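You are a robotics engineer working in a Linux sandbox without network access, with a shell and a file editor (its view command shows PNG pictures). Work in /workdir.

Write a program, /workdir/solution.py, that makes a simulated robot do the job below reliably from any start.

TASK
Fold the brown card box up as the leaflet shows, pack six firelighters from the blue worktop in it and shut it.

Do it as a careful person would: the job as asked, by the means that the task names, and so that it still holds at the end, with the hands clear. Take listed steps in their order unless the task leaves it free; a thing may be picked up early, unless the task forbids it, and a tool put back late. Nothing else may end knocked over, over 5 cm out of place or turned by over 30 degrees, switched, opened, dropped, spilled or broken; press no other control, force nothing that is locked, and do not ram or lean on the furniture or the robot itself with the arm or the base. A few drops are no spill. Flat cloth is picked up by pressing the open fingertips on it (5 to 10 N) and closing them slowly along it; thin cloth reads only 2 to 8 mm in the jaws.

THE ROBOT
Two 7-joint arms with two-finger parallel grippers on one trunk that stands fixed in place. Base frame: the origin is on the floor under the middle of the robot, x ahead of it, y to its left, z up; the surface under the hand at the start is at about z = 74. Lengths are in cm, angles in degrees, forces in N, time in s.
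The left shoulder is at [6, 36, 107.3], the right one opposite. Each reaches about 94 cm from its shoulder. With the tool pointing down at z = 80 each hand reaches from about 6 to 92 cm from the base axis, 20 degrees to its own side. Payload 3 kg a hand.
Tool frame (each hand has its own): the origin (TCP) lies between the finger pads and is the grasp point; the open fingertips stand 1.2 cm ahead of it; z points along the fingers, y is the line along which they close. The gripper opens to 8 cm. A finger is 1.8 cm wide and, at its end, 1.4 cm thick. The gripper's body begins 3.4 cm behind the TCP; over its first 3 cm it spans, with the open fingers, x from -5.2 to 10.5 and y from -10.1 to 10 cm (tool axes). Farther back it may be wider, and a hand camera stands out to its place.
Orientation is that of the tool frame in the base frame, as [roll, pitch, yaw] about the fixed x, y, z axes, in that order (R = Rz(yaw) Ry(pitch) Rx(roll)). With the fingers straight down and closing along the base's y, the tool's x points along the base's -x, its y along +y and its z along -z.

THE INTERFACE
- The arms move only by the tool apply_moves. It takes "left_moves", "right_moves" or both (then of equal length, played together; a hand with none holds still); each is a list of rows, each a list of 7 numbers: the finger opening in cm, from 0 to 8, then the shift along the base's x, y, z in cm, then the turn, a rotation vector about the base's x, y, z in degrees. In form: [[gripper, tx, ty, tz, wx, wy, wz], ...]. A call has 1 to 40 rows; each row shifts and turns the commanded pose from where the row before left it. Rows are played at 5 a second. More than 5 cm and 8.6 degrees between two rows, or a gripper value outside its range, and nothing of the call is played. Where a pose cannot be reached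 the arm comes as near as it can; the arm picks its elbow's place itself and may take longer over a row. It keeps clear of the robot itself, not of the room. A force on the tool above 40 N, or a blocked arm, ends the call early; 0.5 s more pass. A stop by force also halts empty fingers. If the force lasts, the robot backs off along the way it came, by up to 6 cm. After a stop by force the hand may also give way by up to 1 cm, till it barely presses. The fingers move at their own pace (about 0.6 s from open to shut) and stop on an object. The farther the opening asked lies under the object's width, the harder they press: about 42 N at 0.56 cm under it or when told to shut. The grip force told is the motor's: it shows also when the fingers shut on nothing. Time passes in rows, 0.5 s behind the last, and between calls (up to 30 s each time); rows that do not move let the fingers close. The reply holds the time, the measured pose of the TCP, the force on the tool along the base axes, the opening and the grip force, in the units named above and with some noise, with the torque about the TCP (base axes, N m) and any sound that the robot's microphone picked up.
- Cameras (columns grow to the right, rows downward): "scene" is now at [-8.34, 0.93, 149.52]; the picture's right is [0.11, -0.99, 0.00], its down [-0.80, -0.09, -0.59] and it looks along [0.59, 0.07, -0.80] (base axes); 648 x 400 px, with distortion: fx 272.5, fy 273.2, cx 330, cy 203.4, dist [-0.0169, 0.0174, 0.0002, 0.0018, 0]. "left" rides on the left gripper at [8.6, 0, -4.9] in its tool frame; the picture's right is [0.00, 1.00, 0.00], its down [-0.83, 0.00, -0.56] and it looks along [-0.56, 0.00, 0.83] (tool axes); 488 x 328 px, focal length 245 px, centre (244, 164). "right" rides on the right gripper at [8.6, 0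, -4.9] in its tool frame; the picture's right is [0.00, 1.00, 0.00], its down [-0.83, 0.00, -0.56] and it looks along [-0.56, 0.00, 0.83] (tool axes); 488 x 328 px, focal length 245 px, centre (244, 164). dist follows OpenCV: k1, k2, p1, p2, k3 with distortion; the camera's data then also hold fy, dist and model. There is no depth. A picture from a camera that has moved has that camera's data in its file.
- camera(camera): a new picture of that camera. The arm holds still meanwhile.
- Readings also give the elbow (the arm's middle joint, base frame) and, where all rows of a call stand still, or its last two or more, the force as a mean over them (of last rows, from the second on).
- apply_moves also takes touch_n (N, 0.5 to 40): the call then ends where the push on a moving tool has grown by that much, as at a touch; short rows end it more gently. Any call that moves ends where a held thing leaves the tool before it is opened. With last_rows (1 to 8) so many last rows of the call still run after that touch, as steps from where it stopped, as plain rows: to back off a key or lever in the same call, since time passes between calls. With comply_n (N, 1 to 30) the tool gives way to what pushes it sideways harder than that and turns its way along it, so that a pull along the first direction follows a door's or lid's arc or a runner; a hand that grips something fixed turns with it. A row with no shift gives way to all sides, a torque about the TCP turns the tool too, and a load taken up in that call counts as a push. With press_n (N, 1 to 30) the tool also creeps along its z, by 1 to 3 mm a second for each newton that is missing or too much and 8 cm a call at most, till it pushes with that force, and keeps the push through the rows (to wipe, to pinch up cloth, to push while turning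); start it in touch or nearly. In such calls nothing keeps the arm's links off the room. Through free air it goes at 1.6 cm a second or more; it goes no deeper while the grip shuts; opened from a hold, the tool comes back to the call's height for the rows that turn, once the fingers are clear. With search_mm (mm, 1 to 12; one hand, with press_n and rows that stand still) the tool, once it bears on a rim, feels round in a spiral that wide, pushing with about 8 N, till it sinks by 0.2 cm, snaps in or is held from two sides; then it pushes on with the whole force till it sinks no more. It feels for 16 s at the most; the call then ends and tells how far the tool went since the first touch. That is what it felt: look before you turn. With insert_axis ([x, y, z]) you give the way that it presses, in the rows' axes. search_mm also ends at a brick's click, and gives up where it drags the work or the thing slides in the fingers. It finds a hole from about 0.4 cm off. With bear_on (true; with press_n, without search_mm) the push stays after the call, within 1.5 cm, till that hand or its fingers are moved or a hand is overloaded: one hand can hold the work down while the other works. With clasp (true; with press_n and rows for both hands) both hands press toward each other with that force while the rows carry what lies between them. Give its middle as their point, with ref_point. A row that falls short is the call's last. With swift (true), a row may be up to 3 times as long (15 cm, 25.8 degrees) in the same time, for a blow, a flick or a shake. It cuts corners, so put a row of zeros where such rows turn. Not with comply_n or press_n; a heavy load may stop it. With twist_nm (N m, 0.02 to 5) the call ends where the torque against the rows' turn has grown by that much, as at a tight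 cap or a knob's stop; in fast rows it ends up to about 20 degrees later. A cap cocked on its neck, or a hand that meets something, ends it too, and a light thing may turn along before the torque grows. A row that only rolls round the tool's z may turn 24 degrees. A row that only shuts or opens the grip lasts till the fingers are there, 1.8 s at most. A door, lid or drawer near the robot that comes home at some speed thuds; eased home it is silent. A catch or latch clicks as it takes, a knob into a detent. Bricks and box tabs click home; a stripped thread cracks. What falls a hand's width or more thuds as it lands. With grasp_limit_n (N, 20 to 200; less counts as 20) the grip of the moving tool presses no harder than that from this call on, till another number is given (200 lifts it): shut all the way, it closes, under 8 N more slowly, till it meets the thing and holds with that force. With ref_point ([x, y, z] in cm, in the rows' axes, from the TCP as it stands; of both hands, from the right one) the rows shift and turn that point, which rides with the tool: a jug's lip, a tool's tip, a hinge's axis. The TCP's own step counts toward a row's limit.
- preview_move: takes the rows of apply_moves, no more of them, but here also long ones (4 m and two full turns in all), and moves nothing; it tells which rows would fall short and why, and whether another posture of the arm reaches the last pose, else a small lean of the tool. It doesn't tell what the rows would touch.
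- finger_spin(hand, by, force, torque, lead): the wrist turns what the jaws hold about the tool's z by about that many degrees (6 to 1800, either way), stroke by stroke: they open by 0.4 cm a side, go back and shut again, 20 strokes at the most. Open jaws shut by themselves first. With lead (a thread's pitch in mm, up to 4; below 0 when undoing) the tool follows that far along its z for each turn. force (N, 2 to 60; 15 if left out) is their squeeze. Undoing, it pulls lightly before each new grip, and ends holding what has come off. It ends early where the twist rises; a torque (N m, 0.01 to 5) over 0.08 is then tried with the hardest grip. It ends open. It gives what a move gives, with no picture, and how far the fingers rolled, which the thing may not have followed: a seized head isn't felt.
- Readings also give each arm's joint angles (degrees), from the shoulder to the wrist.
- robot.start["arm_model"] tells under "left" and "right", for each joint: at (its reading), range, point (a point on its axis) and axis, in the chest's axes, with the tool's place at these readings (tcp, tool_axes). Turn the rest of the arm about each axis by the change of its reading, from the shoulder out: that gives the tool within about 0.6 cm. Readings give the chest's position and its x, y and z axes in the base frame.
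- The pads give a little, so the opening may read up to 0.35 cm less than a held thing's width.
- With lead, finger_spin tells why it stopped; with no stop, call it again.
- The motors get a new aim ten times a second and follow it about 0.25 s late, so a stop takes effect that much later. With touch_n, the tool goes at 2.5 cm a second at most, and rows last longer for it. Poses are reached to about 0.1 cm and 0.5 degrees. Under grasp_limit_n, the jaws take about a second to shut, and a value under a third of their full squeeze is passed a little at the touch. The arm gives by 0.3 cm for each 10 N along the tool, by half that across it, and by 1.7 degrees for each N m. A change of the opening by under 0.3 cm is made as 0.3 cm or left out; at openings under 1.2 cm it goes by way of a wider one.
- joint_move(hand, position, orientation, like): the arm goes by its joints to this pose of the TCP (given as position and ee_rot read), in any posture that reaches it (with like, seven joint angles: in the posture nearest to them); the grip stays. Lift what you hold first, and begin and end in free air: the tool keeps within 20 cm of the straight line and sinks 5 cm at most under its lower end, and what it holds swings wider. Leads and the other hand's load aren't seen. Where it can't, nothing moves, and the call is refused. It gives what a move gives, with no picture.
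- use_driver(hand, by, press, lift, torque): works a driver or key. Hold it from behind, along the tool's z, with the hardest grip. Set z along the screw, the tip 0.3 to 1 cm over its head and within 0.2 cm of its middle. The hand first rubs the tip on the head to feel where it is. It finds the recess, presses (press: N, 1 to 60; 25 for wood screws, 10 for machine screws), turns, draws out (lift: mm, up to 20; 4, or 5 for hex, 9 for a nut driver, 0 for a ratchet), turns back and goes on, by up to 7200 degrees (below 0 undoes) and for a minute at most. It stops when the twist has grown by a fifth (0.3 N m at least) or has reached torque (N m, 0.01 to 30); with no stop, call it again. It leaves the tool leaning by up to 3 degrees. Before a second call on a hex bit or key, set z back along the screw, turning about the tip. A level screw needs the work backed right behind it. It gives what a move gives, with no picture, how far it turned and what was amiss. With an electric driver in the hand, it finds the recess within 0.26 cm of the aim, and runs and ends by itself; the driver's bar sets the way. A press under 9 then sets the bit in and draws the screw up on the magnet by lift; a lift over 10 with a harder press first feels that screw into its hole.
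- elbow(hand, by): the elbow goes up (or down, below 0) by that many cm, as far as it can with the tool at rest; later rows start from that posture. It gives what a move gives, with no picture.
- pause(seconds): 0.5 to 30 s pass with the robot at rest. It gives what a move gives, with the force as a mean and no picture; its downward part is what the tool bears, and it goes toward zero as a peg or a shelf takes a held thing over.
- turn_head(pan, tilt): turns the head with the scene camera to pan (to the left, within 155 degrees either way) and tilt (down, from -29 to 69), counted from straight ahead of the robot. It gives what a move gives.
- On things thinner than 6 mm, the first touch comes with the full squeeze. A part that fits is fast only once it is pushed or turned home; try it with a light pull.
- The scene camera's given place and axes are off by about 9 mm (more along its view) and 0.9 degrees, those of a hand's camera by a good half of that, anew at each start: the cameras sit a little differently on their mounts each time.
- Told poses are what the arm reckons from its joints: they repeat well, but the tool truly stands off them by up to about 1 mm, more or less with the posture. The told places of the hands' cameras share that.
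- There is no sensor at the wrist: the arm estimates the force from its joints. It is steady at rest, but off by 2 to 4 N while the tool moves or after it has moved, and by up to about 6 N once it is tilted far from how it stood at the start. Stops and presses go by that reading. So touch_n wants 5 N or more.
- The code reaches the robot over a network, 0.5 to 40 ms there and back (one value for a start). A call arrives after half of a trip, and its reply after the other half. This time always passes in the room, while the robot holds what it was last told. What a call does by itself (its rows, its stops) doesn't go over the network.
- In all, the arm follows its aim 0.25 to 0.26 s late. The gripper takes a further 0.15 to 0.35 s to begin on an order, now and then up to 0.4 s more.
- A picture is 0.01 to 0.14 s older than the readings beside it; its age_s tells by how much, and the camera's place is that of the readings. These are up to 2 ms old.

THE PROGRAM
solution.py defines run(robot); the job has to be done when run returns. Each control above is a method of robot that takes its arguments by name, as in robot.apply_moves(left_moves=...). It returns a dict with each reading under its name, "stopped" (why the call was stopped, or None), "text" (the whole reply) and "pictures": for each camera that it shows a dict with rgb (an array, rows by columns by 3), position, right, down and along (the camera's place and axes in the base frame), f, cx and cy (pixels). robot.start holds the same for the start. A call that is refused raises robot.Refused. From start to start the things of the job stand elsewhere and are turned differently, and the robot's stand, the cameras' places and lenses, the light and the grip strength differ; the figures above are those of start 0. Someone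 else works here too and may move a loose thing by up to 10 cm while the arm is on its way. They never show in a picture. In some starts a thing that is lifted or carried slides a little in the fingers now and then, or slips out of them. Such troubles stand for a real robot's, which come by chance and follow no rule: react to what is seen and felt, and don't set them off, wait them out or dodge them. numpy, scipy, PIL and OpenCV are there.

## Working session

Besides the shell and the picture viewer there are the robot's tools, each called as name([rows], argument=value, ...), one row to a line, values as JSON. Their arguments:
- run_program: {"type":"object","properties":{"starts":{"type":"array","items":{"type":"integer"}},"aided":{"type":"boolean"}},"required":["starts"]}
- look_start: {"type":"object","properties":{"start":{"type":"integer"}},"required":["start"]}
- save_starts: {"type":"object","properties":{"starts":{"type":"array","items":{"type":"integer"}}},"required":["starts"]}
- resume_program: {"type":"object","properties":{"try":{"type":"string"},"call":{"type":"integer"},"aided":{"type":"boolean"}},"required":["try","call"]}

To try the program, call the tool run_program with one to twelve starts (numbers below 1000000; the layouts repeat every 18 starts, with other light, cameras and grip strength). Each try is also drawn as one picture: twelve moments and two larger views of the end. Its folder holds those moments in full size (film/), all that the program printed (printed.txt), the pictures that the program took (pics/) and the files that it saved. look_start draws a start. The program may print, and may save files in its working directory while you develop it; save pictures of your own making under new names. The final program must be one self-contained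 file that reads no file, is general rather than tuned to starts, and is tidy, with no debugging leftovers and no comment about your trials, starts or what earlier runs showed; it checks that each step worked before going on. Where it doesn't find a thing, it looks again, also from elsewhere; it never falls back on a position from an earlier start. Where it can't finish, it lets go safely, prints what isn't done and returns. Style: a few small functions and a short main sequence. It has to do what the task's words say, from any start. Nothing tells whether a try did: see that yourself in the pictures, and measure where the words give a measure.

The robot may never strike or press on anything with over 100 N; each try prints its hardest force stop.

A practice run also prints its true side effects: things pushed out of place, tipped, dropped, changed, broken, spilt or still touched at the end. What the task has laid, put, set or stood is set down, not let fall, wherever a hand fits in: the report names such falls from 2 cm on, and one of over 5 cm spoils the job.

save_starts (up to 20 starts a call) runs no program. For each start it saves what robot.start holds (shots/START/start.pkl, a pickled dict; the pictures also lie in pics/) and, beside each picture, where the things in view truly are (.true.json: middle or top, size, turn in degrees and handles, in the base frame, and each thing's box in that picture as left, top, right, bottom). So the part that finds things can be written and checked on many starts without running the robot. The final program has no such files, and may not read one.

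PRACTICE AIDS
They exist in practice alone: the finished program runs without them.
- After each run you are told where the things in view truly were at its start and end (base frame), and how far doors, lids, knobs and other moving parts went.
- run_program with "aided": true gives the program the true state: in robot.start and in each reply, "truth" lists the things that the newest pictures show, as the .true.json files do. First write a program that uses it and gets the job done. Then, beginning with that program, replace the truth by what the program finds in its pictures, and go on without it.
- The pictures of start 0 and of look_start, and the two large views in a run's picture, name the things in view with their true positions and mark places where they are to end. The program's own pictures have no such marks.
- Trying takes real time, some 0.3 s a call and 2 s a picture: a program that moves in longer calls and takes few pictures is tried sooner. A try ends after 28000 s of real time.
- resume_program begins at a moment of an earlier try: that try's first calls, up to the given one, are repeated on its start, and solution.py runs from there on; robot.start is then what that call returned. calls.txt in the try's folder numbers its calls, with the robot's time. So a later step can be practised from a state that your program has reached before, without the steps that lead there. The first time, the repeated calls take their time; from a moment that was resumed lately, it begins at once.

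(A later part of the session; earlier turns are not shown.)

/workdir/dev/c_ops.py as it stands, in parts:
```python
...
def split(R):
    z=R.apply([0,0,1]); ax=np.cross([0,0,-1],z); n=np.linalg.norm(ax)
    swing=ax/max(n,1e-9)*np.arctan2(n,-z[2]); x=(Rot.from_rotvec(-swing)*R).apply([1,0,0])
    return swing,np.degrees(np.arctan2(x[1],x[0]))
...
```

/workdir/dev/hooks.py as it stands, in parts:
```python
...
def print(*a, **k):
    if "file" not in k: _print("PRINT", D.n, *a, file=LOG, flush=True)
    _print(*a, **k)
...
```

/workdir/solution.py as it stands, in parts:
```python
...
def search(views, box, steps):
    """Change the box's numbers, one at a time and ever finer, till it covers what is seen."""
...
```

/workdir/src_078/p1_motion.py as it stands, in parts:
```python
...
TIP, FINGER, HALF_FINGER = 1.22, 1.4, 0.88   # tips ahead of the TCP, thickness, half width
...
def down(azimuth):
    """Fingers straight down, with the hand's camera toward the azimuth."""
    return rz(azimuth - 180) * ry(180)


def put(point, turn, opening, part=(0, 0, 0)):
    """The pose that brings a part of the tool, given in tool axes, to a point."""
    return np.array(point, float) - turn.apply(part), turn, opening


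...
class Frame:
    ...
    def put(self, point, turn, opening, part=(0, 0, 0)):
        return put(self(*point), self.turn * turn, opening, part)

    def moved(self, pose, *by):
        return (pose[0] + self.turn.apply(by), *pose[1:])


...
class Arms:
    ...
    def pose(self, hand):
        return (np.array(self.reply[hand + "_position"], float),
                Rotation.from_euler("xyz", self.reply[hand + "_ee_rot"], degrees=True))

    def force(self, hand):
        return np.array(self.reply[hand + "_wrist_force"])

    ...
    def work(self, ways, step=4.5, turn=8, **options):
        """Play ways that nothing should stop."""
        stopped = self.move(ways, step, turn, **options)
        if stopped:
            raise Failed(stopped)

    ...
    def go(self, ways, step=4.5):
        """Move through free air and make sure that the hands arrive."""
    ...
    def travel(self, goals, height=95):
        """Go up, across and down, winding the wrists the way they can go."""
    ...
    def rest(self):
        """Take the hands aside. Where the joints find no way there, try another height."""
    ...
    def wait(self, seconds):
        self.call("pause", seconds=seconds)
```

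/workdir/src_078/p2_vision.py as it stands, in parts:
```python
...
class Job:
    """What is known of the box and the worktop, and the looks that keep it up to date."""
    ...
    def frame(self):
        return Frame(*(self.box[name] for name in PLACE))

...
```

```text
truly, parts that move: brown card box left side turns from 90 (shut) to 0 (open) degrees: 0 at the start, 0 to 152.2 on the way, 90.7 at the end; brown card box left front ear turns from 90 (shut) to 0 (open) degrees: 0 at the start, -42.7 to 139.8 on the way, 89.5 at the end; brown card box left back ear turns from 90 (shut) to 0 (open) degrees: 0 at the start, -43.3 to 138.9 on the way, 89.3 at the end; brown card box front wall turns from 90 (shut) to 0 (open) degrees: -0 at the start, -0.1 to 91.3 on the way, 89.2 at the end; brown card box wall top turns from 90 (shut) to 0 (open) degrees: -0 at the start, -0.1 to 99.1 on the way, 86.8 at the end; brown card box right back ear turns from 90 (shut) to 0 (open) degrees: 0 at the start, -46.7 to 138.3 on the way, 89.2 at the end; brown card box inner wall turns from 90 (shut) to 0 (open) degrees: 0 at the start, -0.1 to 109 on the way, 92.1 at the end; brown card box right lid wing turns from 90 (shut) to 0 (open) degrees: 0 at the start, -0.1 to 161.3 on the way, 95.9 at the end
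The box is folded, packed and shut.

start 130: the program ran to its end; ended at 1579 s after 822 calls; force stops 0; side effects: none; picture: runs/079_start130/film.png
truly, at the start (base frame, cm): brown card box middle [50.7, 4.7, 74.1], turned -70.0 degrees; firelighter middle [46.5, 28.1, 75.3], turned -120.0 degrees; brown card box inside top [50.9, 4.7, 74.3], turned -70.0 degrees; firelighter middle [65.4, 29.4, 75.3], turned -4.0 degrees; firelighter middle [41.3, -16.6, 75.3], turned 78.0 degrees; firelighter middle [55.2, -16.5, 75.3], turned 135.0 degrees; firelighter middle [45.9, 43.0, 75.3], turned -59.0 degrees; firelighter middle [48.1, -24.5, 75.3], turned 71.0 degrees; brown card box right front ear middle [45.9, -8.9, 74.1], turned to 0.0 degrees (shut 90.0, open 0.0); brown card box right side middle [54.6, -5.7, 74.1], turned to 0.0 degrees (shut 90.0, open 0.0); brown card box wall top middle [40.0, 0.7, 74.1], turned to -0.0 degrees (shut 90.0, open 0.0); brown card box front wall middle [42.2, 1.5, 74.1], turned to -0.0 degrees (shut 90.0, open 0.0); brown card box inner wall middle [37.9, 0.0, 74.1], turned to 0.0 degrees (shut 90.0, open 0.0); brown card box left back ear middle [55.4, 18.2, 74.1], turned to 0.0 degrees (shut 90.0, open 0.0); brown card box right back ear middle [63.1, -2.6, 74.1], turned to 0.0 degrees (shut 90.0, open 0.0); brown card box left side middle [46.9, 15.1, 74.1], turned to 0.0 degrees (shut 90.0, open 0.0)
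truly, at the end (base frame, cm): brown card box inside top [45.1, 5.9, 74.3], turned -179.0 degrees; brown card box wall top middle [45.0, 12.9, 78.1], turned to 85.4 degrees (shut 90.0, open 0.0); brown card box front wall middle [45.0, 13.2, 76.1], turned to 89.2 degrees (shut 90.0, open 0.0); brown card box inner wall middle [45.0, 12.5, 76.2], turned to 93.5 degrees (shut 90.0, open 0.0); brown card box lid flap middle [45.0, 12.1, 76.6], turned to 86.2 degrees (shut 90.0, open 0.0); brown card box left side middle [54.3, 6.2, 76.1], turned to 89.4 degrees (shut 90.0, open 0.0); brown card box lid middle [45.1, 5.3, 78.1], turned to 93.0 degrees (shut 90.0, open 0.0)
truly, parts that move: brown card box right front ear turns from 90 (shut) to 0 (open) degrees: 0 at the start, -25.9 to 139.8 on the way, 89.5 at the end; brown card box right side turns from 90 (shut) to 0 (open) degrees: 0 at the start, 0 to 147.1 on the way, 89 at the end; brown card box wall top turns from 90 (shut) to 0 (open) degrees: -0 at the start, -0.1 to 97.3 on the way, 85.4 at the end; brown card box front wall turns from 90 (shut) to 0 (open) degrees: -0 at the start, -1.1 to 90.9 on the way, 89.2 at the end; brown card box inner wall turns from 90 (shut) to 0 (open) degrees: 0 at the start, 0 to 108.4 on the way, 93.5 at the end; brown card box left back ear turns from 90 (shut) to 0 (open) degrees: 0 at the start, -41.1 to 139.4 on the way, 89.2 at the end; brown card box right back ear turns from 90 (shut) to 0 (open) degrees: 0 at the start, -26.4 to 141.3 on the way, 89.2 at the end; brown card box left side turns from 90 (shut) to 0 (open) degrees: 0 at the start, 0 to 151.6 on the way, 89.4 at the end
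The box is folded, packed and shut.

start 131: the program ran to its end; ended at 1606 s after 836 calls; force stops 0; side effects: none; picture: runs/079_start131/film.png
truly, at the start (base frame, cm): brown card box middle [49.6, 12.4, 74.1], turned -109.0 degrees; firelighter middle [54.6, 40.4, 75.3], turned -25.0 degrees; brown card box inside top [49.7, 12.3, 74.3], turned -109.0 degrees; firelighter middle [43.0, -6.9, 75.3], turned 58.0 degrees; firelighter middle [63.8, 30.2, 75.3], turned 50.0 degrees; firelighter middle [42.1, 31.7, 75.3], turned -68.0 degrees; firelighter middle [58.3, -9.6, 75.3], turned 127.0 degrees; firelighter middle [49.3, -25.5, 75.3], turned 105.0 degrees; brown card box left front ear middle [44.5, 25.9, 74.1], turned to 0.0 degrees (shut 90.0, open 0.0); brown card box left side middle [53.2, 22.9, 74.1], turned to 0.0 degrees (shut 90.0, open 0.0); brown card box inner wall middle [36.7, 16.9, 74.1], turned to 0.0 degrees (shut 90.0, open 0.0); brown card box wall top middle [38.8, 16.1, 74.1], turned to -0.0 degrees (shut 90.0, open 0.0); brown card box front wall middle [40.9, 15.4, 74.1], turned to -0.0 degrees (shut 90.0, open 0.0); brown card box right back ear middle [54.5, -1.0, 74.1], turned to 0.0 degrees (shut 90.0, open 0.0); brown card box right side middle [45.9, 1.9, 74.1], turned to 0.0 degrees (shut 90.0, open 0.0); brown card box right lid wing middle [63.3, -3.1, 74.1], turned to 0.0 degrees (shut 90.0, open 0.0)
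truly, at the end (base frame, cm): brown card box wall top middle [45.0, 12.9, 78.1], turned to 86.1 degrees (shut 90.0, open 0.0); brown card box front wall middle [45.0, 13.3, 76.1], turned to 89.2 degrees (shut 90.0, open 0.0); brown card box lid flap middle [45.0, 12.1, 77.1], turned to 87.5 degrees (shut 90.0, open 0.0); brown card box inner wall middle [45.0, 12.6, 76.2], turned to 92.9 degrees (shut 90.0, open 0.0); brown card box lid middle [45.0, 5.3, 78.3], turned to 91.0 degrees (shut 90.0, open 0.0); brown card box left side middle [54.2, 6.2, 76.1], turned to 89.7 degrees (shut 90.0, open 0.0); brown card box right lid wing middle [36.5, 5.6, 76.9], turned to 95.7 degrees (shut 90.0, open 0.0)
truly, parts that move: brown card box left front ear turns from 90 (shut) to 0 (open) degrees: 0 at the start, -42 to 139.3 on the way, 89.5 at the end; brown card box left side turns from 90 (shut) to 0 (open) degrees: 0 at the start, 0 to 152 on the way, 89.7 at the end; brown card box inner wall turns from 90 (shut) to 0 (open) degrees: 0 at the start, 0 to 107.5 on the way, 92.9 at the end; brown card box wall top turns from 90 (shut) to 0 (open) degrees: -0 at the start, -0.1 to 97.7 on the way, 86.1 at the end; brown card box front wall turns from 90 (shut) to 0 (open) degrees: -0 at the start, -0.1 to 90.7 on the way, 89.2 at the end; brown card box right back ear turns from 90 (shut) to 0 (open) degrees: 0 at the start, -34.8 to 139 on the way, 89.2 at the end; brown card box right side turns from 90 (shut) to 0 (open) degrees: 0 at the start, 0 to 149.8 on the way, 88.8 at the end; brown card box right lid wing turns from 90 (shut) to 0 (open) degrees: 0 at the start, 0 to 161.2 on the way, 95.7 at the end
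The box is folded, packed and shut.
```

View /workdir/runs/079_start131/film.png

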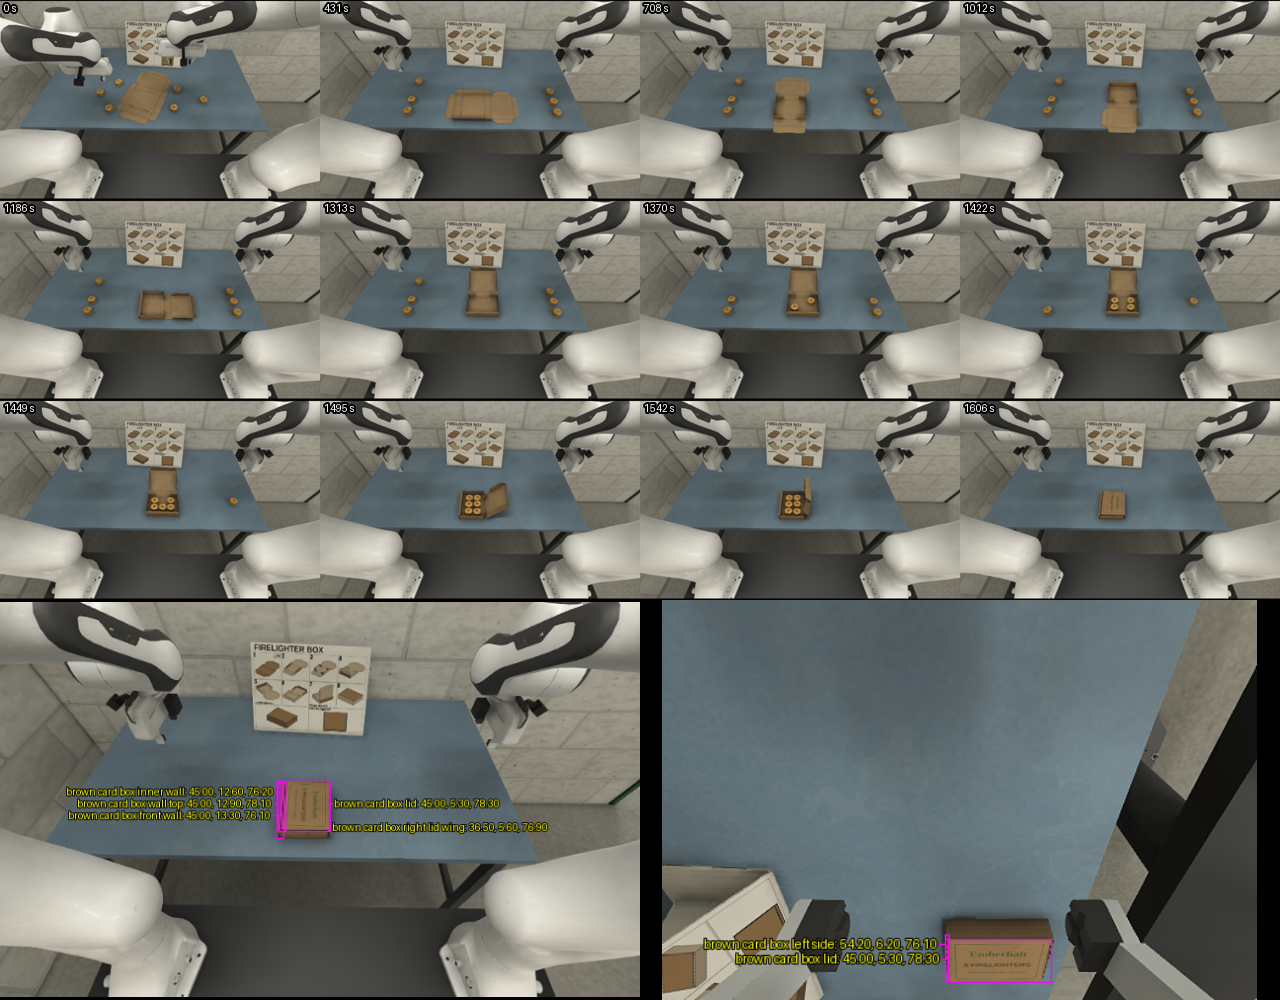

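```bash
cd /workdir && ls runs/079_start131 runs/079_start131/film && ls runs/079_start131/pics | tail -12 && cat runs/079_start131/printed.txt && tail -30 runs/079_start131/calls.txt | cut -c1-200
```

```text
runs/079_start131:
calls.txt
film
film.png
pics
printed.txt
solution.py

runs/079_start131/film:
00_0s.png
01_431s.png
02_708s.png
03_1012s.png
04_1186s.png
05_1313s.png
06_1370s.png
07_1422s.png
08_1449s.png
09_1495s.png
10_1542s.png
11_1606s.png
843_right.json
843_right.png
846_scene.json
846_scene.png
850_scene.json
850_scene.png
870_scene.json
870_scene.png
872_left.json
872_left.png
873_right.json
873_right.png
The box is folded, packed and shut.
807 1553.1 s apply_moves
808 1553.1 s camera
809 1554.2 s apply_moves
810 1555.3 s apply_moves
811 1559.5 s apply_moves
812 1559.5 s camera
813 1560.6 s apply_moves
814 1564.5 s apply_moves
815 1566.4 s apply_moves
816 1568.1 s apply_moves
817 1570.0 s apply_moves
818 1571.3 s apply_moves
819 1572.6 s apply_moves
820 1573.7 s apply_moves
821 1574.8 s apply_moves
822 1575.8 s apply_moves
823 1576.7 s apply_moves
824 1579.0 s apply_moves
825 1580.3 s apply_moves
826 1581.6 s apply_moves
827 1590.1 s pause
828 1591.4 s apply_moves
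829 1593.3 s apply_moves
830 1599.2 s apply_moves
831 1601.2 s joint_move
832 1601.2 s camera
833 1603.5 s apply_moves
834 1603.5 s camera
835 1603.5 s camera
836 1606.3 s apply_moves
```

```bash
cd /workdir && python3 - <<'E'
import glob, os
from PIL import Image, ImageDraw
import numpy as np
rows=[]
W=Image.new('RGB',(4*400,3*2*190),'white')
for k,s in enumerate(range(120,132)):
    d=f'runs/079_start{s}/pics'
    L=sorted(glob.glob(d+'/*_left.png'),key=lambda p:int(os.path.basename(p).split('_')[0]))[-1]
    R=sorted(glob.glob(d+'/*_right.png'),key=lambda p:int(os.path.basename(p).split('_')[0]))[-1]
    for j,p in enumerate((L,R)):
        im=Image.open(p).convert('RGB'); a=np.asarray(im).astype(float)[:224]
        hue=(a[...,0]-a[...,2])/(a.sum(2)+20)
        import cv2
        m=cv2.erode((hue>np.percentile(hue,10)+0.2).astype('u1'),np.ones((7,7)))
        n,lab,st,cen=cv2.connectedComponentsWithStats(m)
        i=1+np.argmax(st[1:,4]); cx,cy=cen[i]
        c=im.crop((int(cx-120),int(cy-57),int(cx+120),int(cy+57))).resize((400,190),Image.LANCZOS)
        ImageDraw.Draw(c).text((3,3),f'{s} {"LR"[j]}',fill='yellow')
        W.paste(c,((k%4)*400,((k//4)*2+j)*190))
W.save('dev/ends_079.png')
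E
```

```text
(no output)
```

View /workdir/dev/ends_079.png

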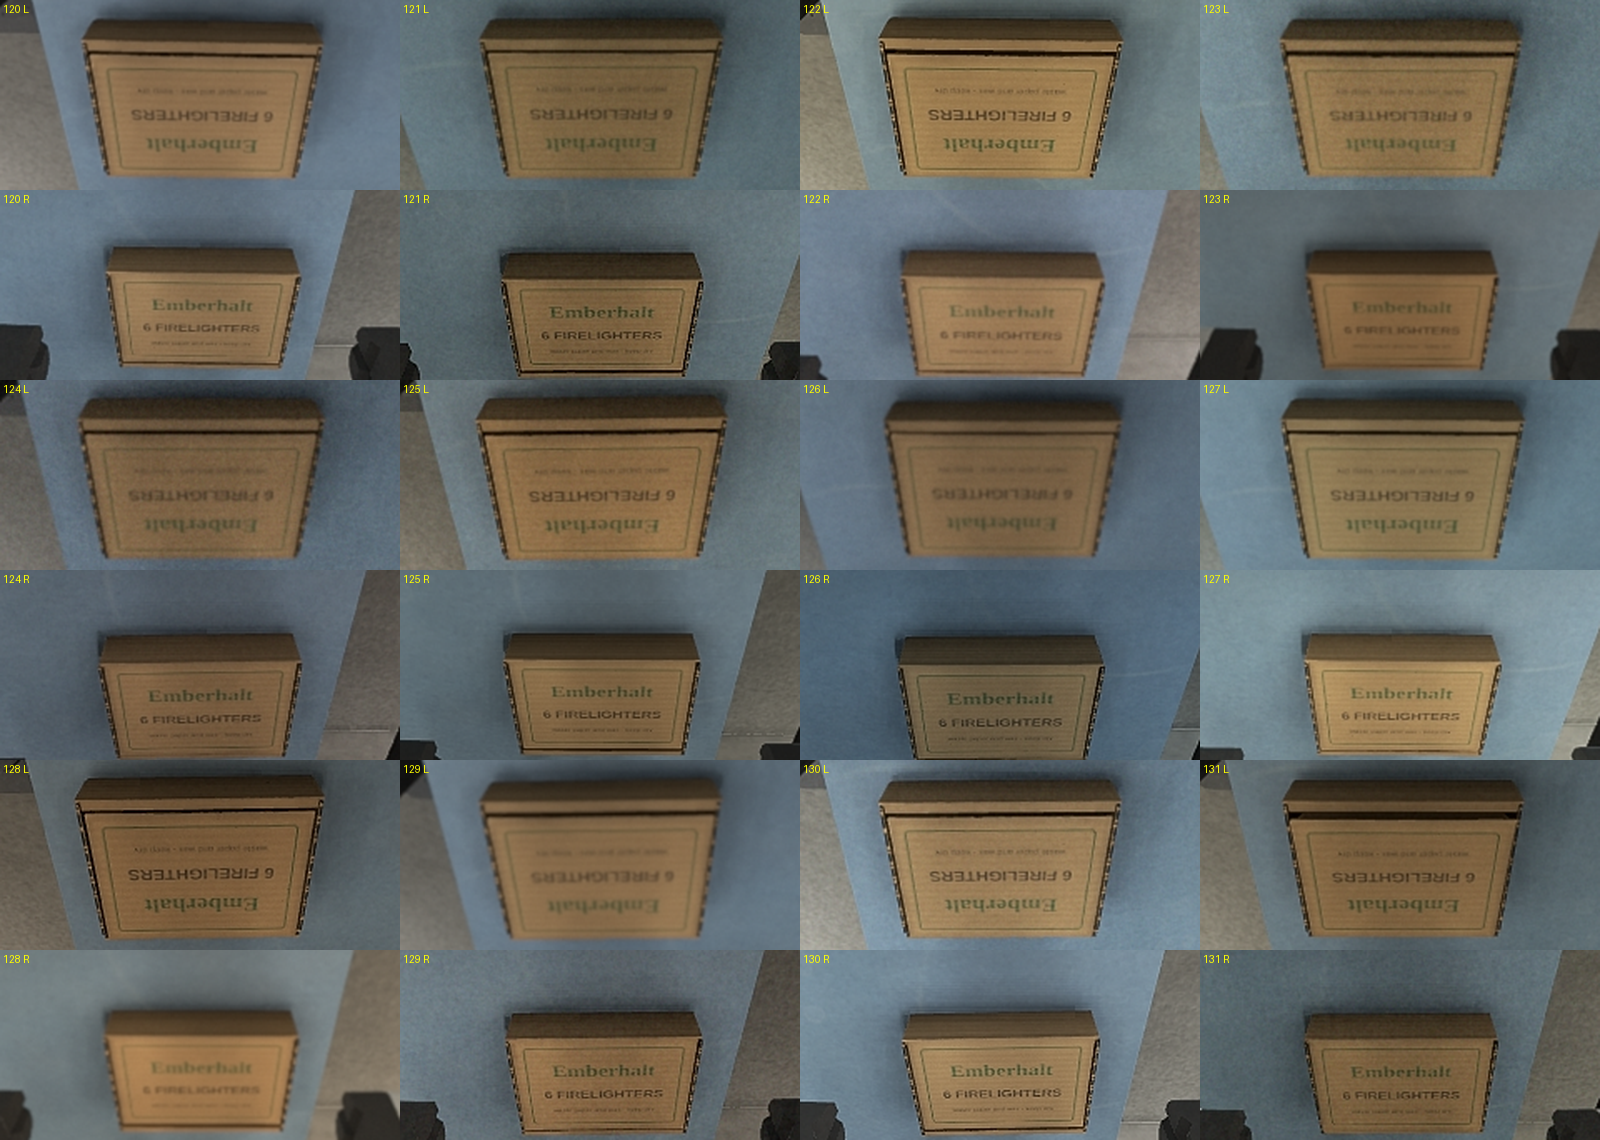

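```bash
cd /workdir && cat dev/build.py && ls dev && cat dev/hooks*.py 2>/dev/null | head -150; cat dev/digest.sh dev/part.sh
```

```text
# build.py final | dev [last=N] [res=RUN:CALL[:STEP[:LAST]],...] [save=1] [extra=file]
import sys,json,py_compile,glob,re
src=''.join(open(f).read() for f in sorted(glob.glob('/workdir/src/p*.py')))
if sys.argv[1]!='final':
    o=dict(a.split('=') for a in sys.argv[2:]); RS=[]
    for spec in filter(None,o.get('res','').split(',')):
        run,call,*rest=spec.split(':'); d=glob.glob('/workdir/runs/%s*/'%run)[0]
        R=[s for s in map(json.loads,open(d+'states.txt')) if s['n']<=int(call)][-1]
        R['t']=int(re.findall(r'(?:LOOK|END) %d t=(\d+)'%R['n'],open(d+'log.txt').read())[-1])
        if rest and rest[0]: R['step']=int(rest[0])
        if rest[1:]: R['last']=int(rest[1])
        print(d,'resume at call',R['n'],'step',R['step']); RS.append(R)
    src+='\nQSTEPS=[%s]'%o.get('q','')+'\nRESUMES=%r\nLAST=%s\nSAVE=%s\n'%(RS,o.get('last',99),o.get('save',0))+open('/workdir/dev/hooks.py').read()
    if 'extra' in o: src+=open('/workdir/dev/'+o['extra']).read()
open('/workdir/solution.py','w').write(src); py_compile.compile('/workdir/solution.py',doraise=True)
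a_base.py
b_truth.py
bench1.py
benchsum.py
build.py
c1.py
c_ops.py
diag114.py
digest.sh
disturb.py
e1.py
e10.py
e11.py
e12.py
e13.py
e14.py
e15.py
e16.py
e17.py
e18.py
e19.py
e2.py
e20.py
e21.py
e22.py
e23.py
e24.py
e25.py
e26.py
e27.py
e28.py
e29.py
e3.py
e30.py
e31.py
e32.py
e33.py
e4.py
e5.py
e6.py
e7.py
e8.py
e9.py
ed.py
edges.py
ends_079.png
hooks.py
last.sh
lib.py
lib0.py
lib1.py
mk.sh
part.sh
show.py
t1.py
t2.py
t3.py
t4.py
v1.py
v2.py
v3.py
v4.py
v5.py
v6.py
v7.py


# ================================================================ dev hooks (never in the final file)
import json, sys, pickle, traceback
np.set_printoptions(precision=2, suppress=True, linewidth=200)
LOG = open("log.txt", "w")
def log(*a): print(*a, file=LOG, flush=True)
_print = print
def print(*a, **k):
    if "file" not in k: _print("PRINT", D.n, *a, file=LOG, flush=True)
    _print(*a, **k)
SHORT = {"front wall": "front", "wall top": "top", "inner wall": "inner", "back wall": "back", "lid flap": "flap",
         "left lid wing": "left wing", "right lid wing": "right wing"}
def abbr(k): return k.replace("left ", "L").replace("right ", "R").replace("front ear", "fe").replace("back ear", "be").replace("wing", "w").replace("side", "s")
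class D: step = 0; n = 0; A = {}; live = {}; box = None; discs = []; job = None; shown = {}
def angles(A): return " ".join("%s:%d" % (abbr(k), round(v)) for k, v in A.items())
_call = Arms.call
def call(self, control, **kw):
    D.n += 1
    r = _call(self, control, **kw)
    T = r.get("truth", [])
    D.live = {SHORT.get(t["name"][15:], t["name"][15:]): t["now"] for t in T if "now" in t}
    D.A.update(D.live)
    for t in T:
        if t["name"] == "brown card box": D.box = (*t["centre"], t["yaw"] + 90)
    now = [t["centre"] for t in T if t["name"] == "firelighter"]
    if control == "camera" and kw["camera"] == "scene" and len(now) == 6:
        moved = [np.round(p, 1).tolist() for p in now if room(p, D.discs) > 0.3]
        if moved and D.discs and D.step < 8: log("  DISCS", D.n, "from", [np.round(p, 1).tolist() for p in D.discs if room(p, now) > 0.3], "to", moved)
        D.discs = now
    extra = [l for l in r.get("text", "").split("\n") if l and not l.startswith(("time_s", "left_", "right_", "chest", "head pan", "left joints allow", "right joints allow", "stops so far", "taken"))]
    f = sys._getframe(1); names = []
    while f and len(names) < 9:
        names.append("%s:%d" % (f.f_code.co_name, f.f_lineno)); f = f.f_back
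    names = [n for n in names if n.split(":")[0] not in ("move", "work", "grip", "go", "call", "<lambda>", "attempt", "wait", "look_", "view")]
    if extra: log("  TEXT", D.n, names[:2], " | ".join(extra)[:200])
    for h in HANDS:
        q = r.get(h + "_joint angles", [0] * 7)
        if control == "apply_moves" and h + "_moves" in kw and (abs(q[2]) > 90 or D.step in QSTEPS): log("  POSTURE", D.n, names[0], h, np.round(q).astype(int), self.pose(h)[0].round())
    if control == "joint_move": log("  JOINT", D.n, kw["hand"])
    if control in ("apply_moves", "pause") and not names[0].startswith("travel"):
        changed = {k: v for k, v in D.live.items() if abs(v - D.shown.get(k, 0)) > 1.5}; D.shown.update(changed)
        hands = [h for h in HANDS if h + "_moves" in kw] or HANDS
        log("   .", D.n, names[0], *["%s g%.2f F%s" % (h[0], self.width(h), self.force(h).round().astype(int)) for h in hands], np.array(D.box or []), angles(changed))
    return r
Arms.call = call
def compare(job, tag):
    b = job.box
    err = np.array([b["x"] - D.box[0], b["y"] - D.box[1], wrap(b["yaw"] - D.box[3])]) if D.box else None
    log(tag, D.n, "t=%d" % job.arms.reply["time_s"], np.array([b["x"], b["y"], wrap(b["yaw"])]).round(1), "err", err,
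        " ".join("%s:%d/%d" % (abbr(k), round(b[k]), round(D.A.get(k, 0))) for k in FOLDS if abs(b[k]) > 3 or abs(D.A.get(k, 0)) > 3))
    with open("states.txt", "a") as f:
        f.write(json.dumps(dict(n=D.n, step=D.step, box={k: float(v) for k, v in b.items()}, edge=float(job.edge or 0), clicks=job.arms.clicks, flat=job.flat_card,
                                mounts={k: v.tolist() for k, v in job.mounts.items()})) + "\n")
_look = Job.look
def look_(self, *a):
    try: _look(self, *a)
    finally: compare(self, "LOOK")
Job.look = look_
_shows = View.shows
def shows(self, solids):
    ok = _shows(self, solids)
    if not ok:
        log("  BADVIEW", D.n, self.camera); im = self.picture["rgb"][:self.hue.shape[0], :, ::-1].copy()
        im[self.misfit(solids)] = (0, 0, 255); cv2.imwrite("bad_%d_%s.png" % (D.n, self.camera), im)
    return ok
View.shows = shows
_search = search
def search(views, box, steps):
    if len(views) == 3 and SAVE: pickle.dump(([(v.camera, v.picture, v.mount) for v in views], box, steps, dict(D.A), D.box), open("look_%04d.pkl" % D.n, "wb"))
    found = _search(views, box, steps)
    if len(views) == 1 and views[0].camera != "scene": log("  HANDLOOK", D.n, {k: round(found[k]) for k in steps})
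    return found
_attempt = attempt
def attempt(job, what, action, *a, **k):
    def act():
        log("DO", what, D.n); action()
    return _attempt(job, what, act, *a, **k)
def wrapped(i, name, step):
    def go(job):
        global LAST
        D.step = i; t0 = job.arms.robot.start["time_s"]
        RESUME = min(RESUMES, key=lambda r: abs(r["t"] - t0)) if t0 > 0 else None
        if RESUME: LAST = RESUME.get("last", LAST)
        if RESUME and i == RESUME["step"]:
            job.box, job.edge, job.arms.clicks, D.n = RESUME["box"], RESUME["edge"], RESUME["clicks"], RESUME["n"]
            job.mounts = {k: np.array(v) for k, v in RESUME["mounts"].items()}; job.flat_card = RESUME.get("flat", 0.23); job.overview()
            if i >= 5: job.box.update({"front": 89, "top": 89, "inner": 90, "left front ear": 90, "right front ear": 90})
            job.look()
        if (RESUME and i < RESUME["step"]) or i > LAST: return
        log("STEP", i, name, D.n)
        try: step(job)
        except Failed: raise
        except Exception: log(traceback.format_exc()); raise
        D.step = i + 1; compare(job, "END")
        if i == 0: log("edge", job.edge, job.mounts)
    return name, go
STEPS = [wrapped(i, *s) for i, s in enumerate(STEPS)]
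# digest.sh RUN : the troubles and the key numbers of each try
for d in /workdir/runs/$1_start*; do echo "== $(basename $d) $(grep '^edge' $d/log.txt | cut -c1-9) moves $(grep -c 'DO moving' $d/log.txt)"
grep "TEXT\|BADVIEW\|PRINT" $d/log.txt | grep -v "squeeze.*held thing\|changed by as\|click, click\|is folded, packed\|PRINT.*stopped in row" | sed 's/the force on the tool passed its limit at//; s/(the readings.*//; s/out of reach, approached as far as the arm can//' | cut -c1-150 | head -${2:-6}
grep " break_top" $d/log.txt | tail -3 | grep -o "top:[0-9]*" | tail -1 | tr '\n' ' '; grep "push_strip" $d/log.txt | tail -4 | sed 's/.*push_strip:[0-9]* r g[0-9.]* //; s/\] \[[^]]*\]/]/; s/  */ /g' | tr '\n' '|'; echo
done
# part.sh LOG FROM TO : calls FROM..TO in short form
awk -v a=$2 -v b=$3 '{n=0; for(i=1;i<=NF&&i<8;i++) if($i ~ /^[0-9]+$/){n=$i;break}} n>=a&&n<=b' /workdir/runs/$1/log.txt | grep -v "POSTURE\|JOINT" | sed 's/  */ /g; s/the force on the tool passed its limit at//; s/(the readings.*//' | cut -c1-${4:-130}
```

```bash
cd /workdir && ls runs | tail -60 | tr '\n' ' '; ls runs/078_start35; tail -25 runs/078_start35/log.txt | cut -c1-420
```

```text
071_start40 071_start42 071_start43 071_start46 071_start47 071_start50001 071_start55 071_start77 072_start108 072_start109 072_start110 072_start111 072_start112 072_start113 072_start114 072_start115 072_start116 072_start117 072_start118 072_start119 073_start36 073_start38 073_start40 073_start42 073_start46 073_start47 074_start114 075_start114 076_start111 076_start114 076_start37 076_start41 076_start44 076_start45 076_start48 076_start49 077_start20 077_start21 077_start22 077_start25 077_start26 077_start28 078_start27 078_start29 078_start30 078_start32 078_start33 078_start35 079_start120 079_start121 079_start122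 079_start123 079_start124 079_start125 079_start126 079_start127 079_start128 079_start129 079_start130 079_start131 calls.txt
film
film.png
log.txt
pics
printed.txt
solution.py
states.txt
   . 1006 steer:695 l g3.03 F[ 0 -1 -2] [ 44.9   6.   74.1 270. ] 
LOOK 1012 t=1900 [ 44.9   6.  -90.5] err [ 0.04  0.03 -0.5 ] front:87/89 top:89/87 inner:90/92 back:49/50 lid:37/36 flap:68/68 Ls:90/89 Lfe:90/90 Lbe:82/85 Lw:94/90 Rs:90/89 Rfe:90/90 Rbe:82/85 Rw:95/93
   . 1015 brace:1145 l g0.00 F[ 2 -3 -1] [ 44.9   6.   74.1 270. ] 
   . 1016 brace:1146 l g0.00 F[ 4 -1 -2] [ 44.9   6.   74.1 270. ] 
   . 1019 close_lid:1179 r g5.99 F[-1  1 -1] [ 44.9   6.   74.1 270. ] 
   . 1020 close_lid:1180 r g5.99 F[ 0 -3 -1] [ 44.9   6.1  74.1 270. ] back:90 lid:46 Lbe:90 Rbe:90
   . 1021 close_lid:1181 r g5.99 F[ 0 -2  0] [ 44.9   6.1  74.1 270. ] lid:62
   . 1022 close_lid:1182 l g0.00 F[ 1 -3 -3] [ 44.9   6.1  74.1 270. ] 
   . 1023 close_lid:1183 l g0.00 F[1 1 0] [ 45.    6.1  74.1 270. ] flap:79
   . 1024 close_lid:1186 l g0.00 F[0 0 2] r g5.99 F[-1  0 -2] [ 45.    6.1  74.1 270. ] flap:83 lid:67
   . 1025 close_lid:1186 l g0.00 F[ 2  1 -1] r g6.03 F[ 0 -2 -1] [ 45.    6.   74.1 270. ] flap:92 lid:71
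   . 1026 close_lid:1186 l g0.00 F[2 1 1] r g6.03 F[ 0 -4  0] [ 45.    6.   74.1 270. ] flap:102 back:88 lid:73
   . 1027 close_lid:1186 l g0.00 F[ 3  0 -2] r g6.03 F[-2 -5  2] [ 45.    6.   74.1 270. ] flap:103 lid:78
   . 1028 close_lid:1186 l g0.00 F[ 1  1 -1] r g6.03 F[ 0 -4 -1] [ 45.    6.   74.1 270. ] flap:97 lid:82
   . 1029 close_lid:1186 l g0.00 F[ 0  0 -3] r g6.03 F[-1 -2  1] [ 44.9   6.1  74.1 270. ] flap:91 lid:84
   . 1030 close_lid:1187 l g0.00 F[0 0 0] [ 44.9   6.1  74.1 270. ] 
   . 1031 close_lid:1188 l g0.00 F[ 1 -3 -3] [ 44.9   6.2  74.1 270. ] back:87
   . 1032 close_lid:1189 r g5.99 F[0 0 1] [ 45.    6.2  74.1 270. ] lid:92
   . 1033 close_lid:1190 l g0.00 F[ 0 -2 -1] r g5.99 F[0 0 1] [ 45.    6.2  74.1 270. ] 
   . 1034 close_lid:1191 r g5.99 F[-1 -1 -2] [ 45.    6.2  74.1 270. ] 
   . 1035 close_lid:1192 r g5.99 F[-1  0 -1] [ 45.    6.2  74.1 270. ] flap:87
  JOINT 1037 right
LOOK 1042 t=1959 [ 45.    6.2 -90.5] err [-0.02  0.04 -0.46] front:87/89 top:89/87 inner:90/92 back:89/88 lid:98/92 flap:68/87 Ls:91/89 Lfe:90/90 Lbe:82/89 Lw:94/90 Rs:90/89 Rfe:90/90 Rbe:82/89 Rw:95/93
END 1042 t=1959 [ 45.    6.2 -90.5] err [-0.02  0.04 -0.46] front:87/89 top:89/87 inner:90/92 back:89/88 lid:98/92 flap:68/87 Ls:91/89 Lfe:90/90 Lbe:82/89 Lw:94/90 Rs:90/89 Rfe:90/90 Rbe:82/89 Rw:95/93
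PRINT 1042 The box is folded, packed and shut.
```

```bash
cd /workdir && cp solution.py solution_079.py; python3 - <<'E'
import glob,re
vals=[]
for f in sorted(glob.glob('runs/0[67]*_start*/log.txt')):
    L=[l for l in open(f) if l.startswith('END')]
    if L:
        m=re.search(r'back:(\d+)/(\d+) lid:(\d+)/(\d+)',L[-1])
        if m and int(m[2])>75: vals.append((f.split('/')[1],*map(int,m.groups())))
for v in vals: print(v[0],'est',v[1]+v[3],'true',v[2],v[4],v[2]+v[4],end=' | ')
E
```

```text
066_start2 est 178 true 87 93 180 | 066_start3 est 177 true 87 93 180 | 066_start4 est 179 true 87 94 181 | 067_start10 est 178 true 87 93 180 | 067_start11 est 190 true 87 94 181 | 067_start12 est 178 true 87 94 181 | 067_start7 est 188 true 87 94 181 | 068_start13 est 188 true 87 94 181 | 068_start14 est 177 true 87 94 181 | 068_start15 est 179 true 87 94 181 | 068_start16 est 179 true 87 94 181 | 068_start17 est 190 true 87 94 181 | 068_start19 est 188 true 88 93 181 | 068_start23 est 192 true 87 93 180 | 068_start24 est 191 true 88 92 180 | 068_start8 est 185 true 88 93 181 | 068_start9 est 178 true 87 93 180 | 069_start18 est 190 true 87 94 181 | 070_start18 est 179 true 88 92 180 | 071_start1234 est 178 true 88 91 179 | 071_start36 est 178 true 88 92 180 | 071_start38 est 178 true 87 92 179 | 071_start39 est 179 true 88 93 181 | 071_start40 est 187 true 88 92 180 | 071_start42 est 179 true 89 91 180 | 071_start43 est 178 true 87 93 180 | 071_start46 est 188 true 87 94 181 | 071_start47 est 192 true 87 92 179 | 071_start50001 est 188 true 88 92 180 | 071_start55 est 189 true 88 91 179 | 071_start77 est 180 true 87 93 180 | 076_start111 est 178 true 88 92 180 | 076_start114 est 178 true 87 94 181 | 076_start37 est 191 true 87 92 179 | 076_start41 est 192 true 87 93 180 |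 076_start44 est 179 true 87 93 180 | 076_start45 est 178 true 88 91 179 | 076_start48 est 192 true 87 93 180 | 076_start49 est 179 true 87 92 179 | 077_start20 est 189 true 87 92 179 | 077_start22 est 178 true 87 92 179 | 077_start28 est 192 true 87 93 180 | 078_start27 est 178 true 87 93 180 | 078_start29 est 189 true 87 93 180 | 078_start30 est 190 true 87 93 180 | 078_start32 est 189 true 88 92 180 | 078_start33 est 177 true 87 93 180 | 078_start35 est 187 true 88 92 180 | 
```

```bash
cd /workdir && cat > solution.py <<'E'
def show(tag, r):
    T = r.get("truth", [])
    print(tag, round(r["time_s"], 1), [(t["name"][15:], round(t["now"], 1), round(t["centre"][2], 2)) for t in T if "now" in t and any(k in t["name"] for k in ("lid", "back wall"))],
          "F", r.get("right_wrist_force"))
def run(robot):
    def look(tag):
        for c in ("scene", "right"):
            show(tag + " " + c, robot.camera(camera=c))
    look("pressed")
    robot.pause(seconds=8); look("held 8")
    print(robot.start["right_position"], robot.start["right_ee_rot"], robot.start["right_grip_width"])
    robot.apply_moves(right_moves=[[6, 0, -0.15, 0.25, 0, 0, 0]] * 4); look("eased")
    robot.apply_moves(right_moves=[[6, 0, 0, 2, 0, 0, 0]] * 6); look("off")
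    for i in range(3):
        robot.pause(seconds=30); look("wait")
E
```

```text
(no output)
```

resume_program(try="079_start131", call=826, aided=true)

```text
start 131: the program crashed; ended at 1579 s after 1 calls; force stops 0; side effects: fl box lid is still touched; picture: runs/080_start131/film.png
truly, at the start (base frame, cm): brown card box middle [49.6, 12.4, 74.1], turned -109.0 degrees; firelighter middle [54.6, 40.4, 75.3], turned -25.0 degrees; brown card box inside top [49.7, 12.3, 74.3], turned -109.0 degrees; firelighter middle [43.0, -6.9, 75.3], turned 58.0 degrees; firelighter middle [63.8, 30.2, 75.3], turned 50.0 degrees; firelighter middle [42.1, 31.7, 75.3], turned -68.0 degrees; firelighter middle [58.3, -9.6, 75.3], turned 127.0 degrees; firelighter middle [49.3, -25.5, 75.3], turned 105.0 degrees; brown card box left front ear middle [44.5, 25.9, 74.1], turned to 0.0 degrees (shut 90.0, open 0.0); brown card box left side middle [53.2, 22.9, 74.1], turned to 0.0 degrees (shut 90.0, open 0.0); brown card box inner wall middle [36.7, 16.9, 74.1], turned to 0.0 degrees (shut 90.0, open 0.0); brown card box wall top middle [38.8, 16.1, 74.1], turned to -0.0 degrees (shut 90.0, open 0.0); brown card box front wall middle [40.9, 15.4, 74.1], turned to -0.0 degrees (shut 90.0, open 0.0); brown card box right back ear middle [54.5, -1.0, 74.1], turned to 0.0 degrees (shut 90.0, open 0.0); brown card box right side middle [45.9, 1.9, 74.1], turned to 0.0 degrees (shut 90.0, open 0.0); brown card box right lid wing middle [63.3, -3.1, 74.1], turned to 0.0 degrees (shut 90.0, open 0.0)
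truly, at the end (base frame, cm): brown card box middle [45.0, 6.2, 74.1], turned -180.0 degrees; brown card box inside top [45.0, 6.0, 74.3], turned -180.0 degrees; firelighter middle [45.2, 3.3, 75.6], turned 37.0 degrees; firelighter middle [45.1, 8.5, 75.6], turned -40.0 degrees; firelighter middle [49.8, 8.5, 75.6], turned -157.0 degrees; firelighter middle [50.0, 3.3, 75.6], turned -116.0 degrees; brown card box back wall middle [45.0, -1.1, 76.1], turned to 87.5 degrees (shut 90.0, open 0.0); brown card box lid middle [45.0, 5.5, 78.2], turned to 91.5 degrees (shut 90.0, open 0.0); brown card box left back ear middle [52.0, -0.6, 76.1], turned to 89.3 degrees (shut 90.0, open 0.0); brown card box right back ear middle [38.1, -0.7, 76.1], turned to 89.3 degrees (shut 90.0, open 0.0); brown card box left lid wing middle [53.7, 5.9, 76.7], turned to 90.1 degrees (shut 90.0, open 0.0); brown card box right lid wing middle [36.4, 5.7, 76.7], turned to 94.7 degrees (shut 90.0, open 0.0); brown card box left side middle [54.2, 6.2, 76.1], turned to 89.7 degrees (shut 90.0, open 0.0); brown card box right side middle [35.8, 6.1, 76.1], turned to 88.7 degrees (shut 90.0, open 0.0); brown card box lid flap middle [45.0, 12.2, 76.8], turned to 87.8 degrees (shut 90.0, open 0.0); brown card box inner wall middle [44.9, 12.6, 76.2], turned to 93.8 degrees (shut 90.0, open 0.0)
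truly, parts that move: brown card box left front ear turns from 90 (shut) to 0 (open) degrees: 0 at the start, -44.6 to 140.9 on the way, 89.5 at the end; brown card box left side turns from 90 (shut) to 0 (open) degrees: 0 at the start, 0 to 152.7 on the way, 89.7 at the end; brown card box inner wall turns from 90 (shut) to 0 (open) degrees: 0 at the start, 0 to 107.2 on the way, 93.8 at the end; brown card box wall top turns from 90 (shut) to 0 (open) degrees: -0 at the start, -0.1 to 97.8 on the way, 85.2 at the end; brown card box front wall turns from 90 (shut) to 0 (open) degrees: -0 at the start, -0.1 to 90.6 on the way, 89.2 at the end; brown card box right back ear turns from 90 (shut) to 0 (open) degrees: 0 at the start, -33.9 to 137.7 on the way, 89.3 at the end; brown card box right side turns from 90 (shut) to 0 (open) degrees: 0 at the start, 0 to 149.6 on the way, 88.7 at the end; brown card box right lid wing turns from 90 (shut) to 0 (open) degrees: 0 at the start, 0 to 159.4 on the way, 94.7 at the end
Traceback (most recent call last):
  File "solution.py", line 9, in run
    look("pressed")
    ~~~~^^^^^^^^^^^
  File "solution.py", line 8, in look
    show(tag + " " + c, robot.camera(camera=c))
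    ~~~~^^^^^^^^^^^^^^^^^^^^^^^^^^^^^^^^^^^^^^^
  File "solution.py", line 3, in show
    print(tag, round(r["time_s"], 1), [(t["name"][15:], round(t["now"], 1), round(t["centre"][2], 2)) for t in T if "now" in t and any(k in t["name"] for k in ("lid", "back wall"))],
                     ~^^^^^^^^^^
KeyError: 'time_s'
```

```bash
cd /workdir && cp solution_079.py solution.py && cat >> solution.py <<'E'

def run(robot):
    job = Job(robot); arms = job.arms
    arms.aim["right"] = (*arms.pose("right"), 6); arms.aim["left"] = (*arms.pose("left"), 0)
    job.box.update(x=45.0, y=6.2, yaw=-90)
    def look(tag):
        A = {}
        for c in ("scene", "right"):
            for t in robot.camera(camera=c).get("truth", []):
                if "now" in t and any(k in t["name"] for k in ("lid", "back wall")): A[t["name"][15:]] = (round(t["now"], 1), round(t["centre"][2], 2))
        print(tag, A, "F", arms.force("right"))
    look("pressed"); arms.wait(8); look("held 8")
    arms.work({"right": [job.frame.moved(arms.aim["right"], 0.6, 0, 1)]}, 0.3); look("eased")
    arms.go({"right": [job.frame.moved(arms.aim["right"], 0, 0, 12)]}, 2); look("off")
    arms.wait(30); look("30 s")
    arms.rest()
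    def on(z): return job.frame.put((-4.5, 0, z), down(-90 + 90), 0, (0, 0, TIP))
    for z in (4.2, 4.05, 3.9, 3.75):
        arms.travel({"right": on(9)}); arms.go({"right": [on(5.2)]}, 2)
        arms.work({"right": [on(z)]}, 0.2); arms.wait(6); look(f"on {z}")
        arms.work({"right": [on(5.2)]}, 0.3); arms.go({"right": [on(16)]}); arms.wait(15); look("  left")
E
```

```text
(no output)
```

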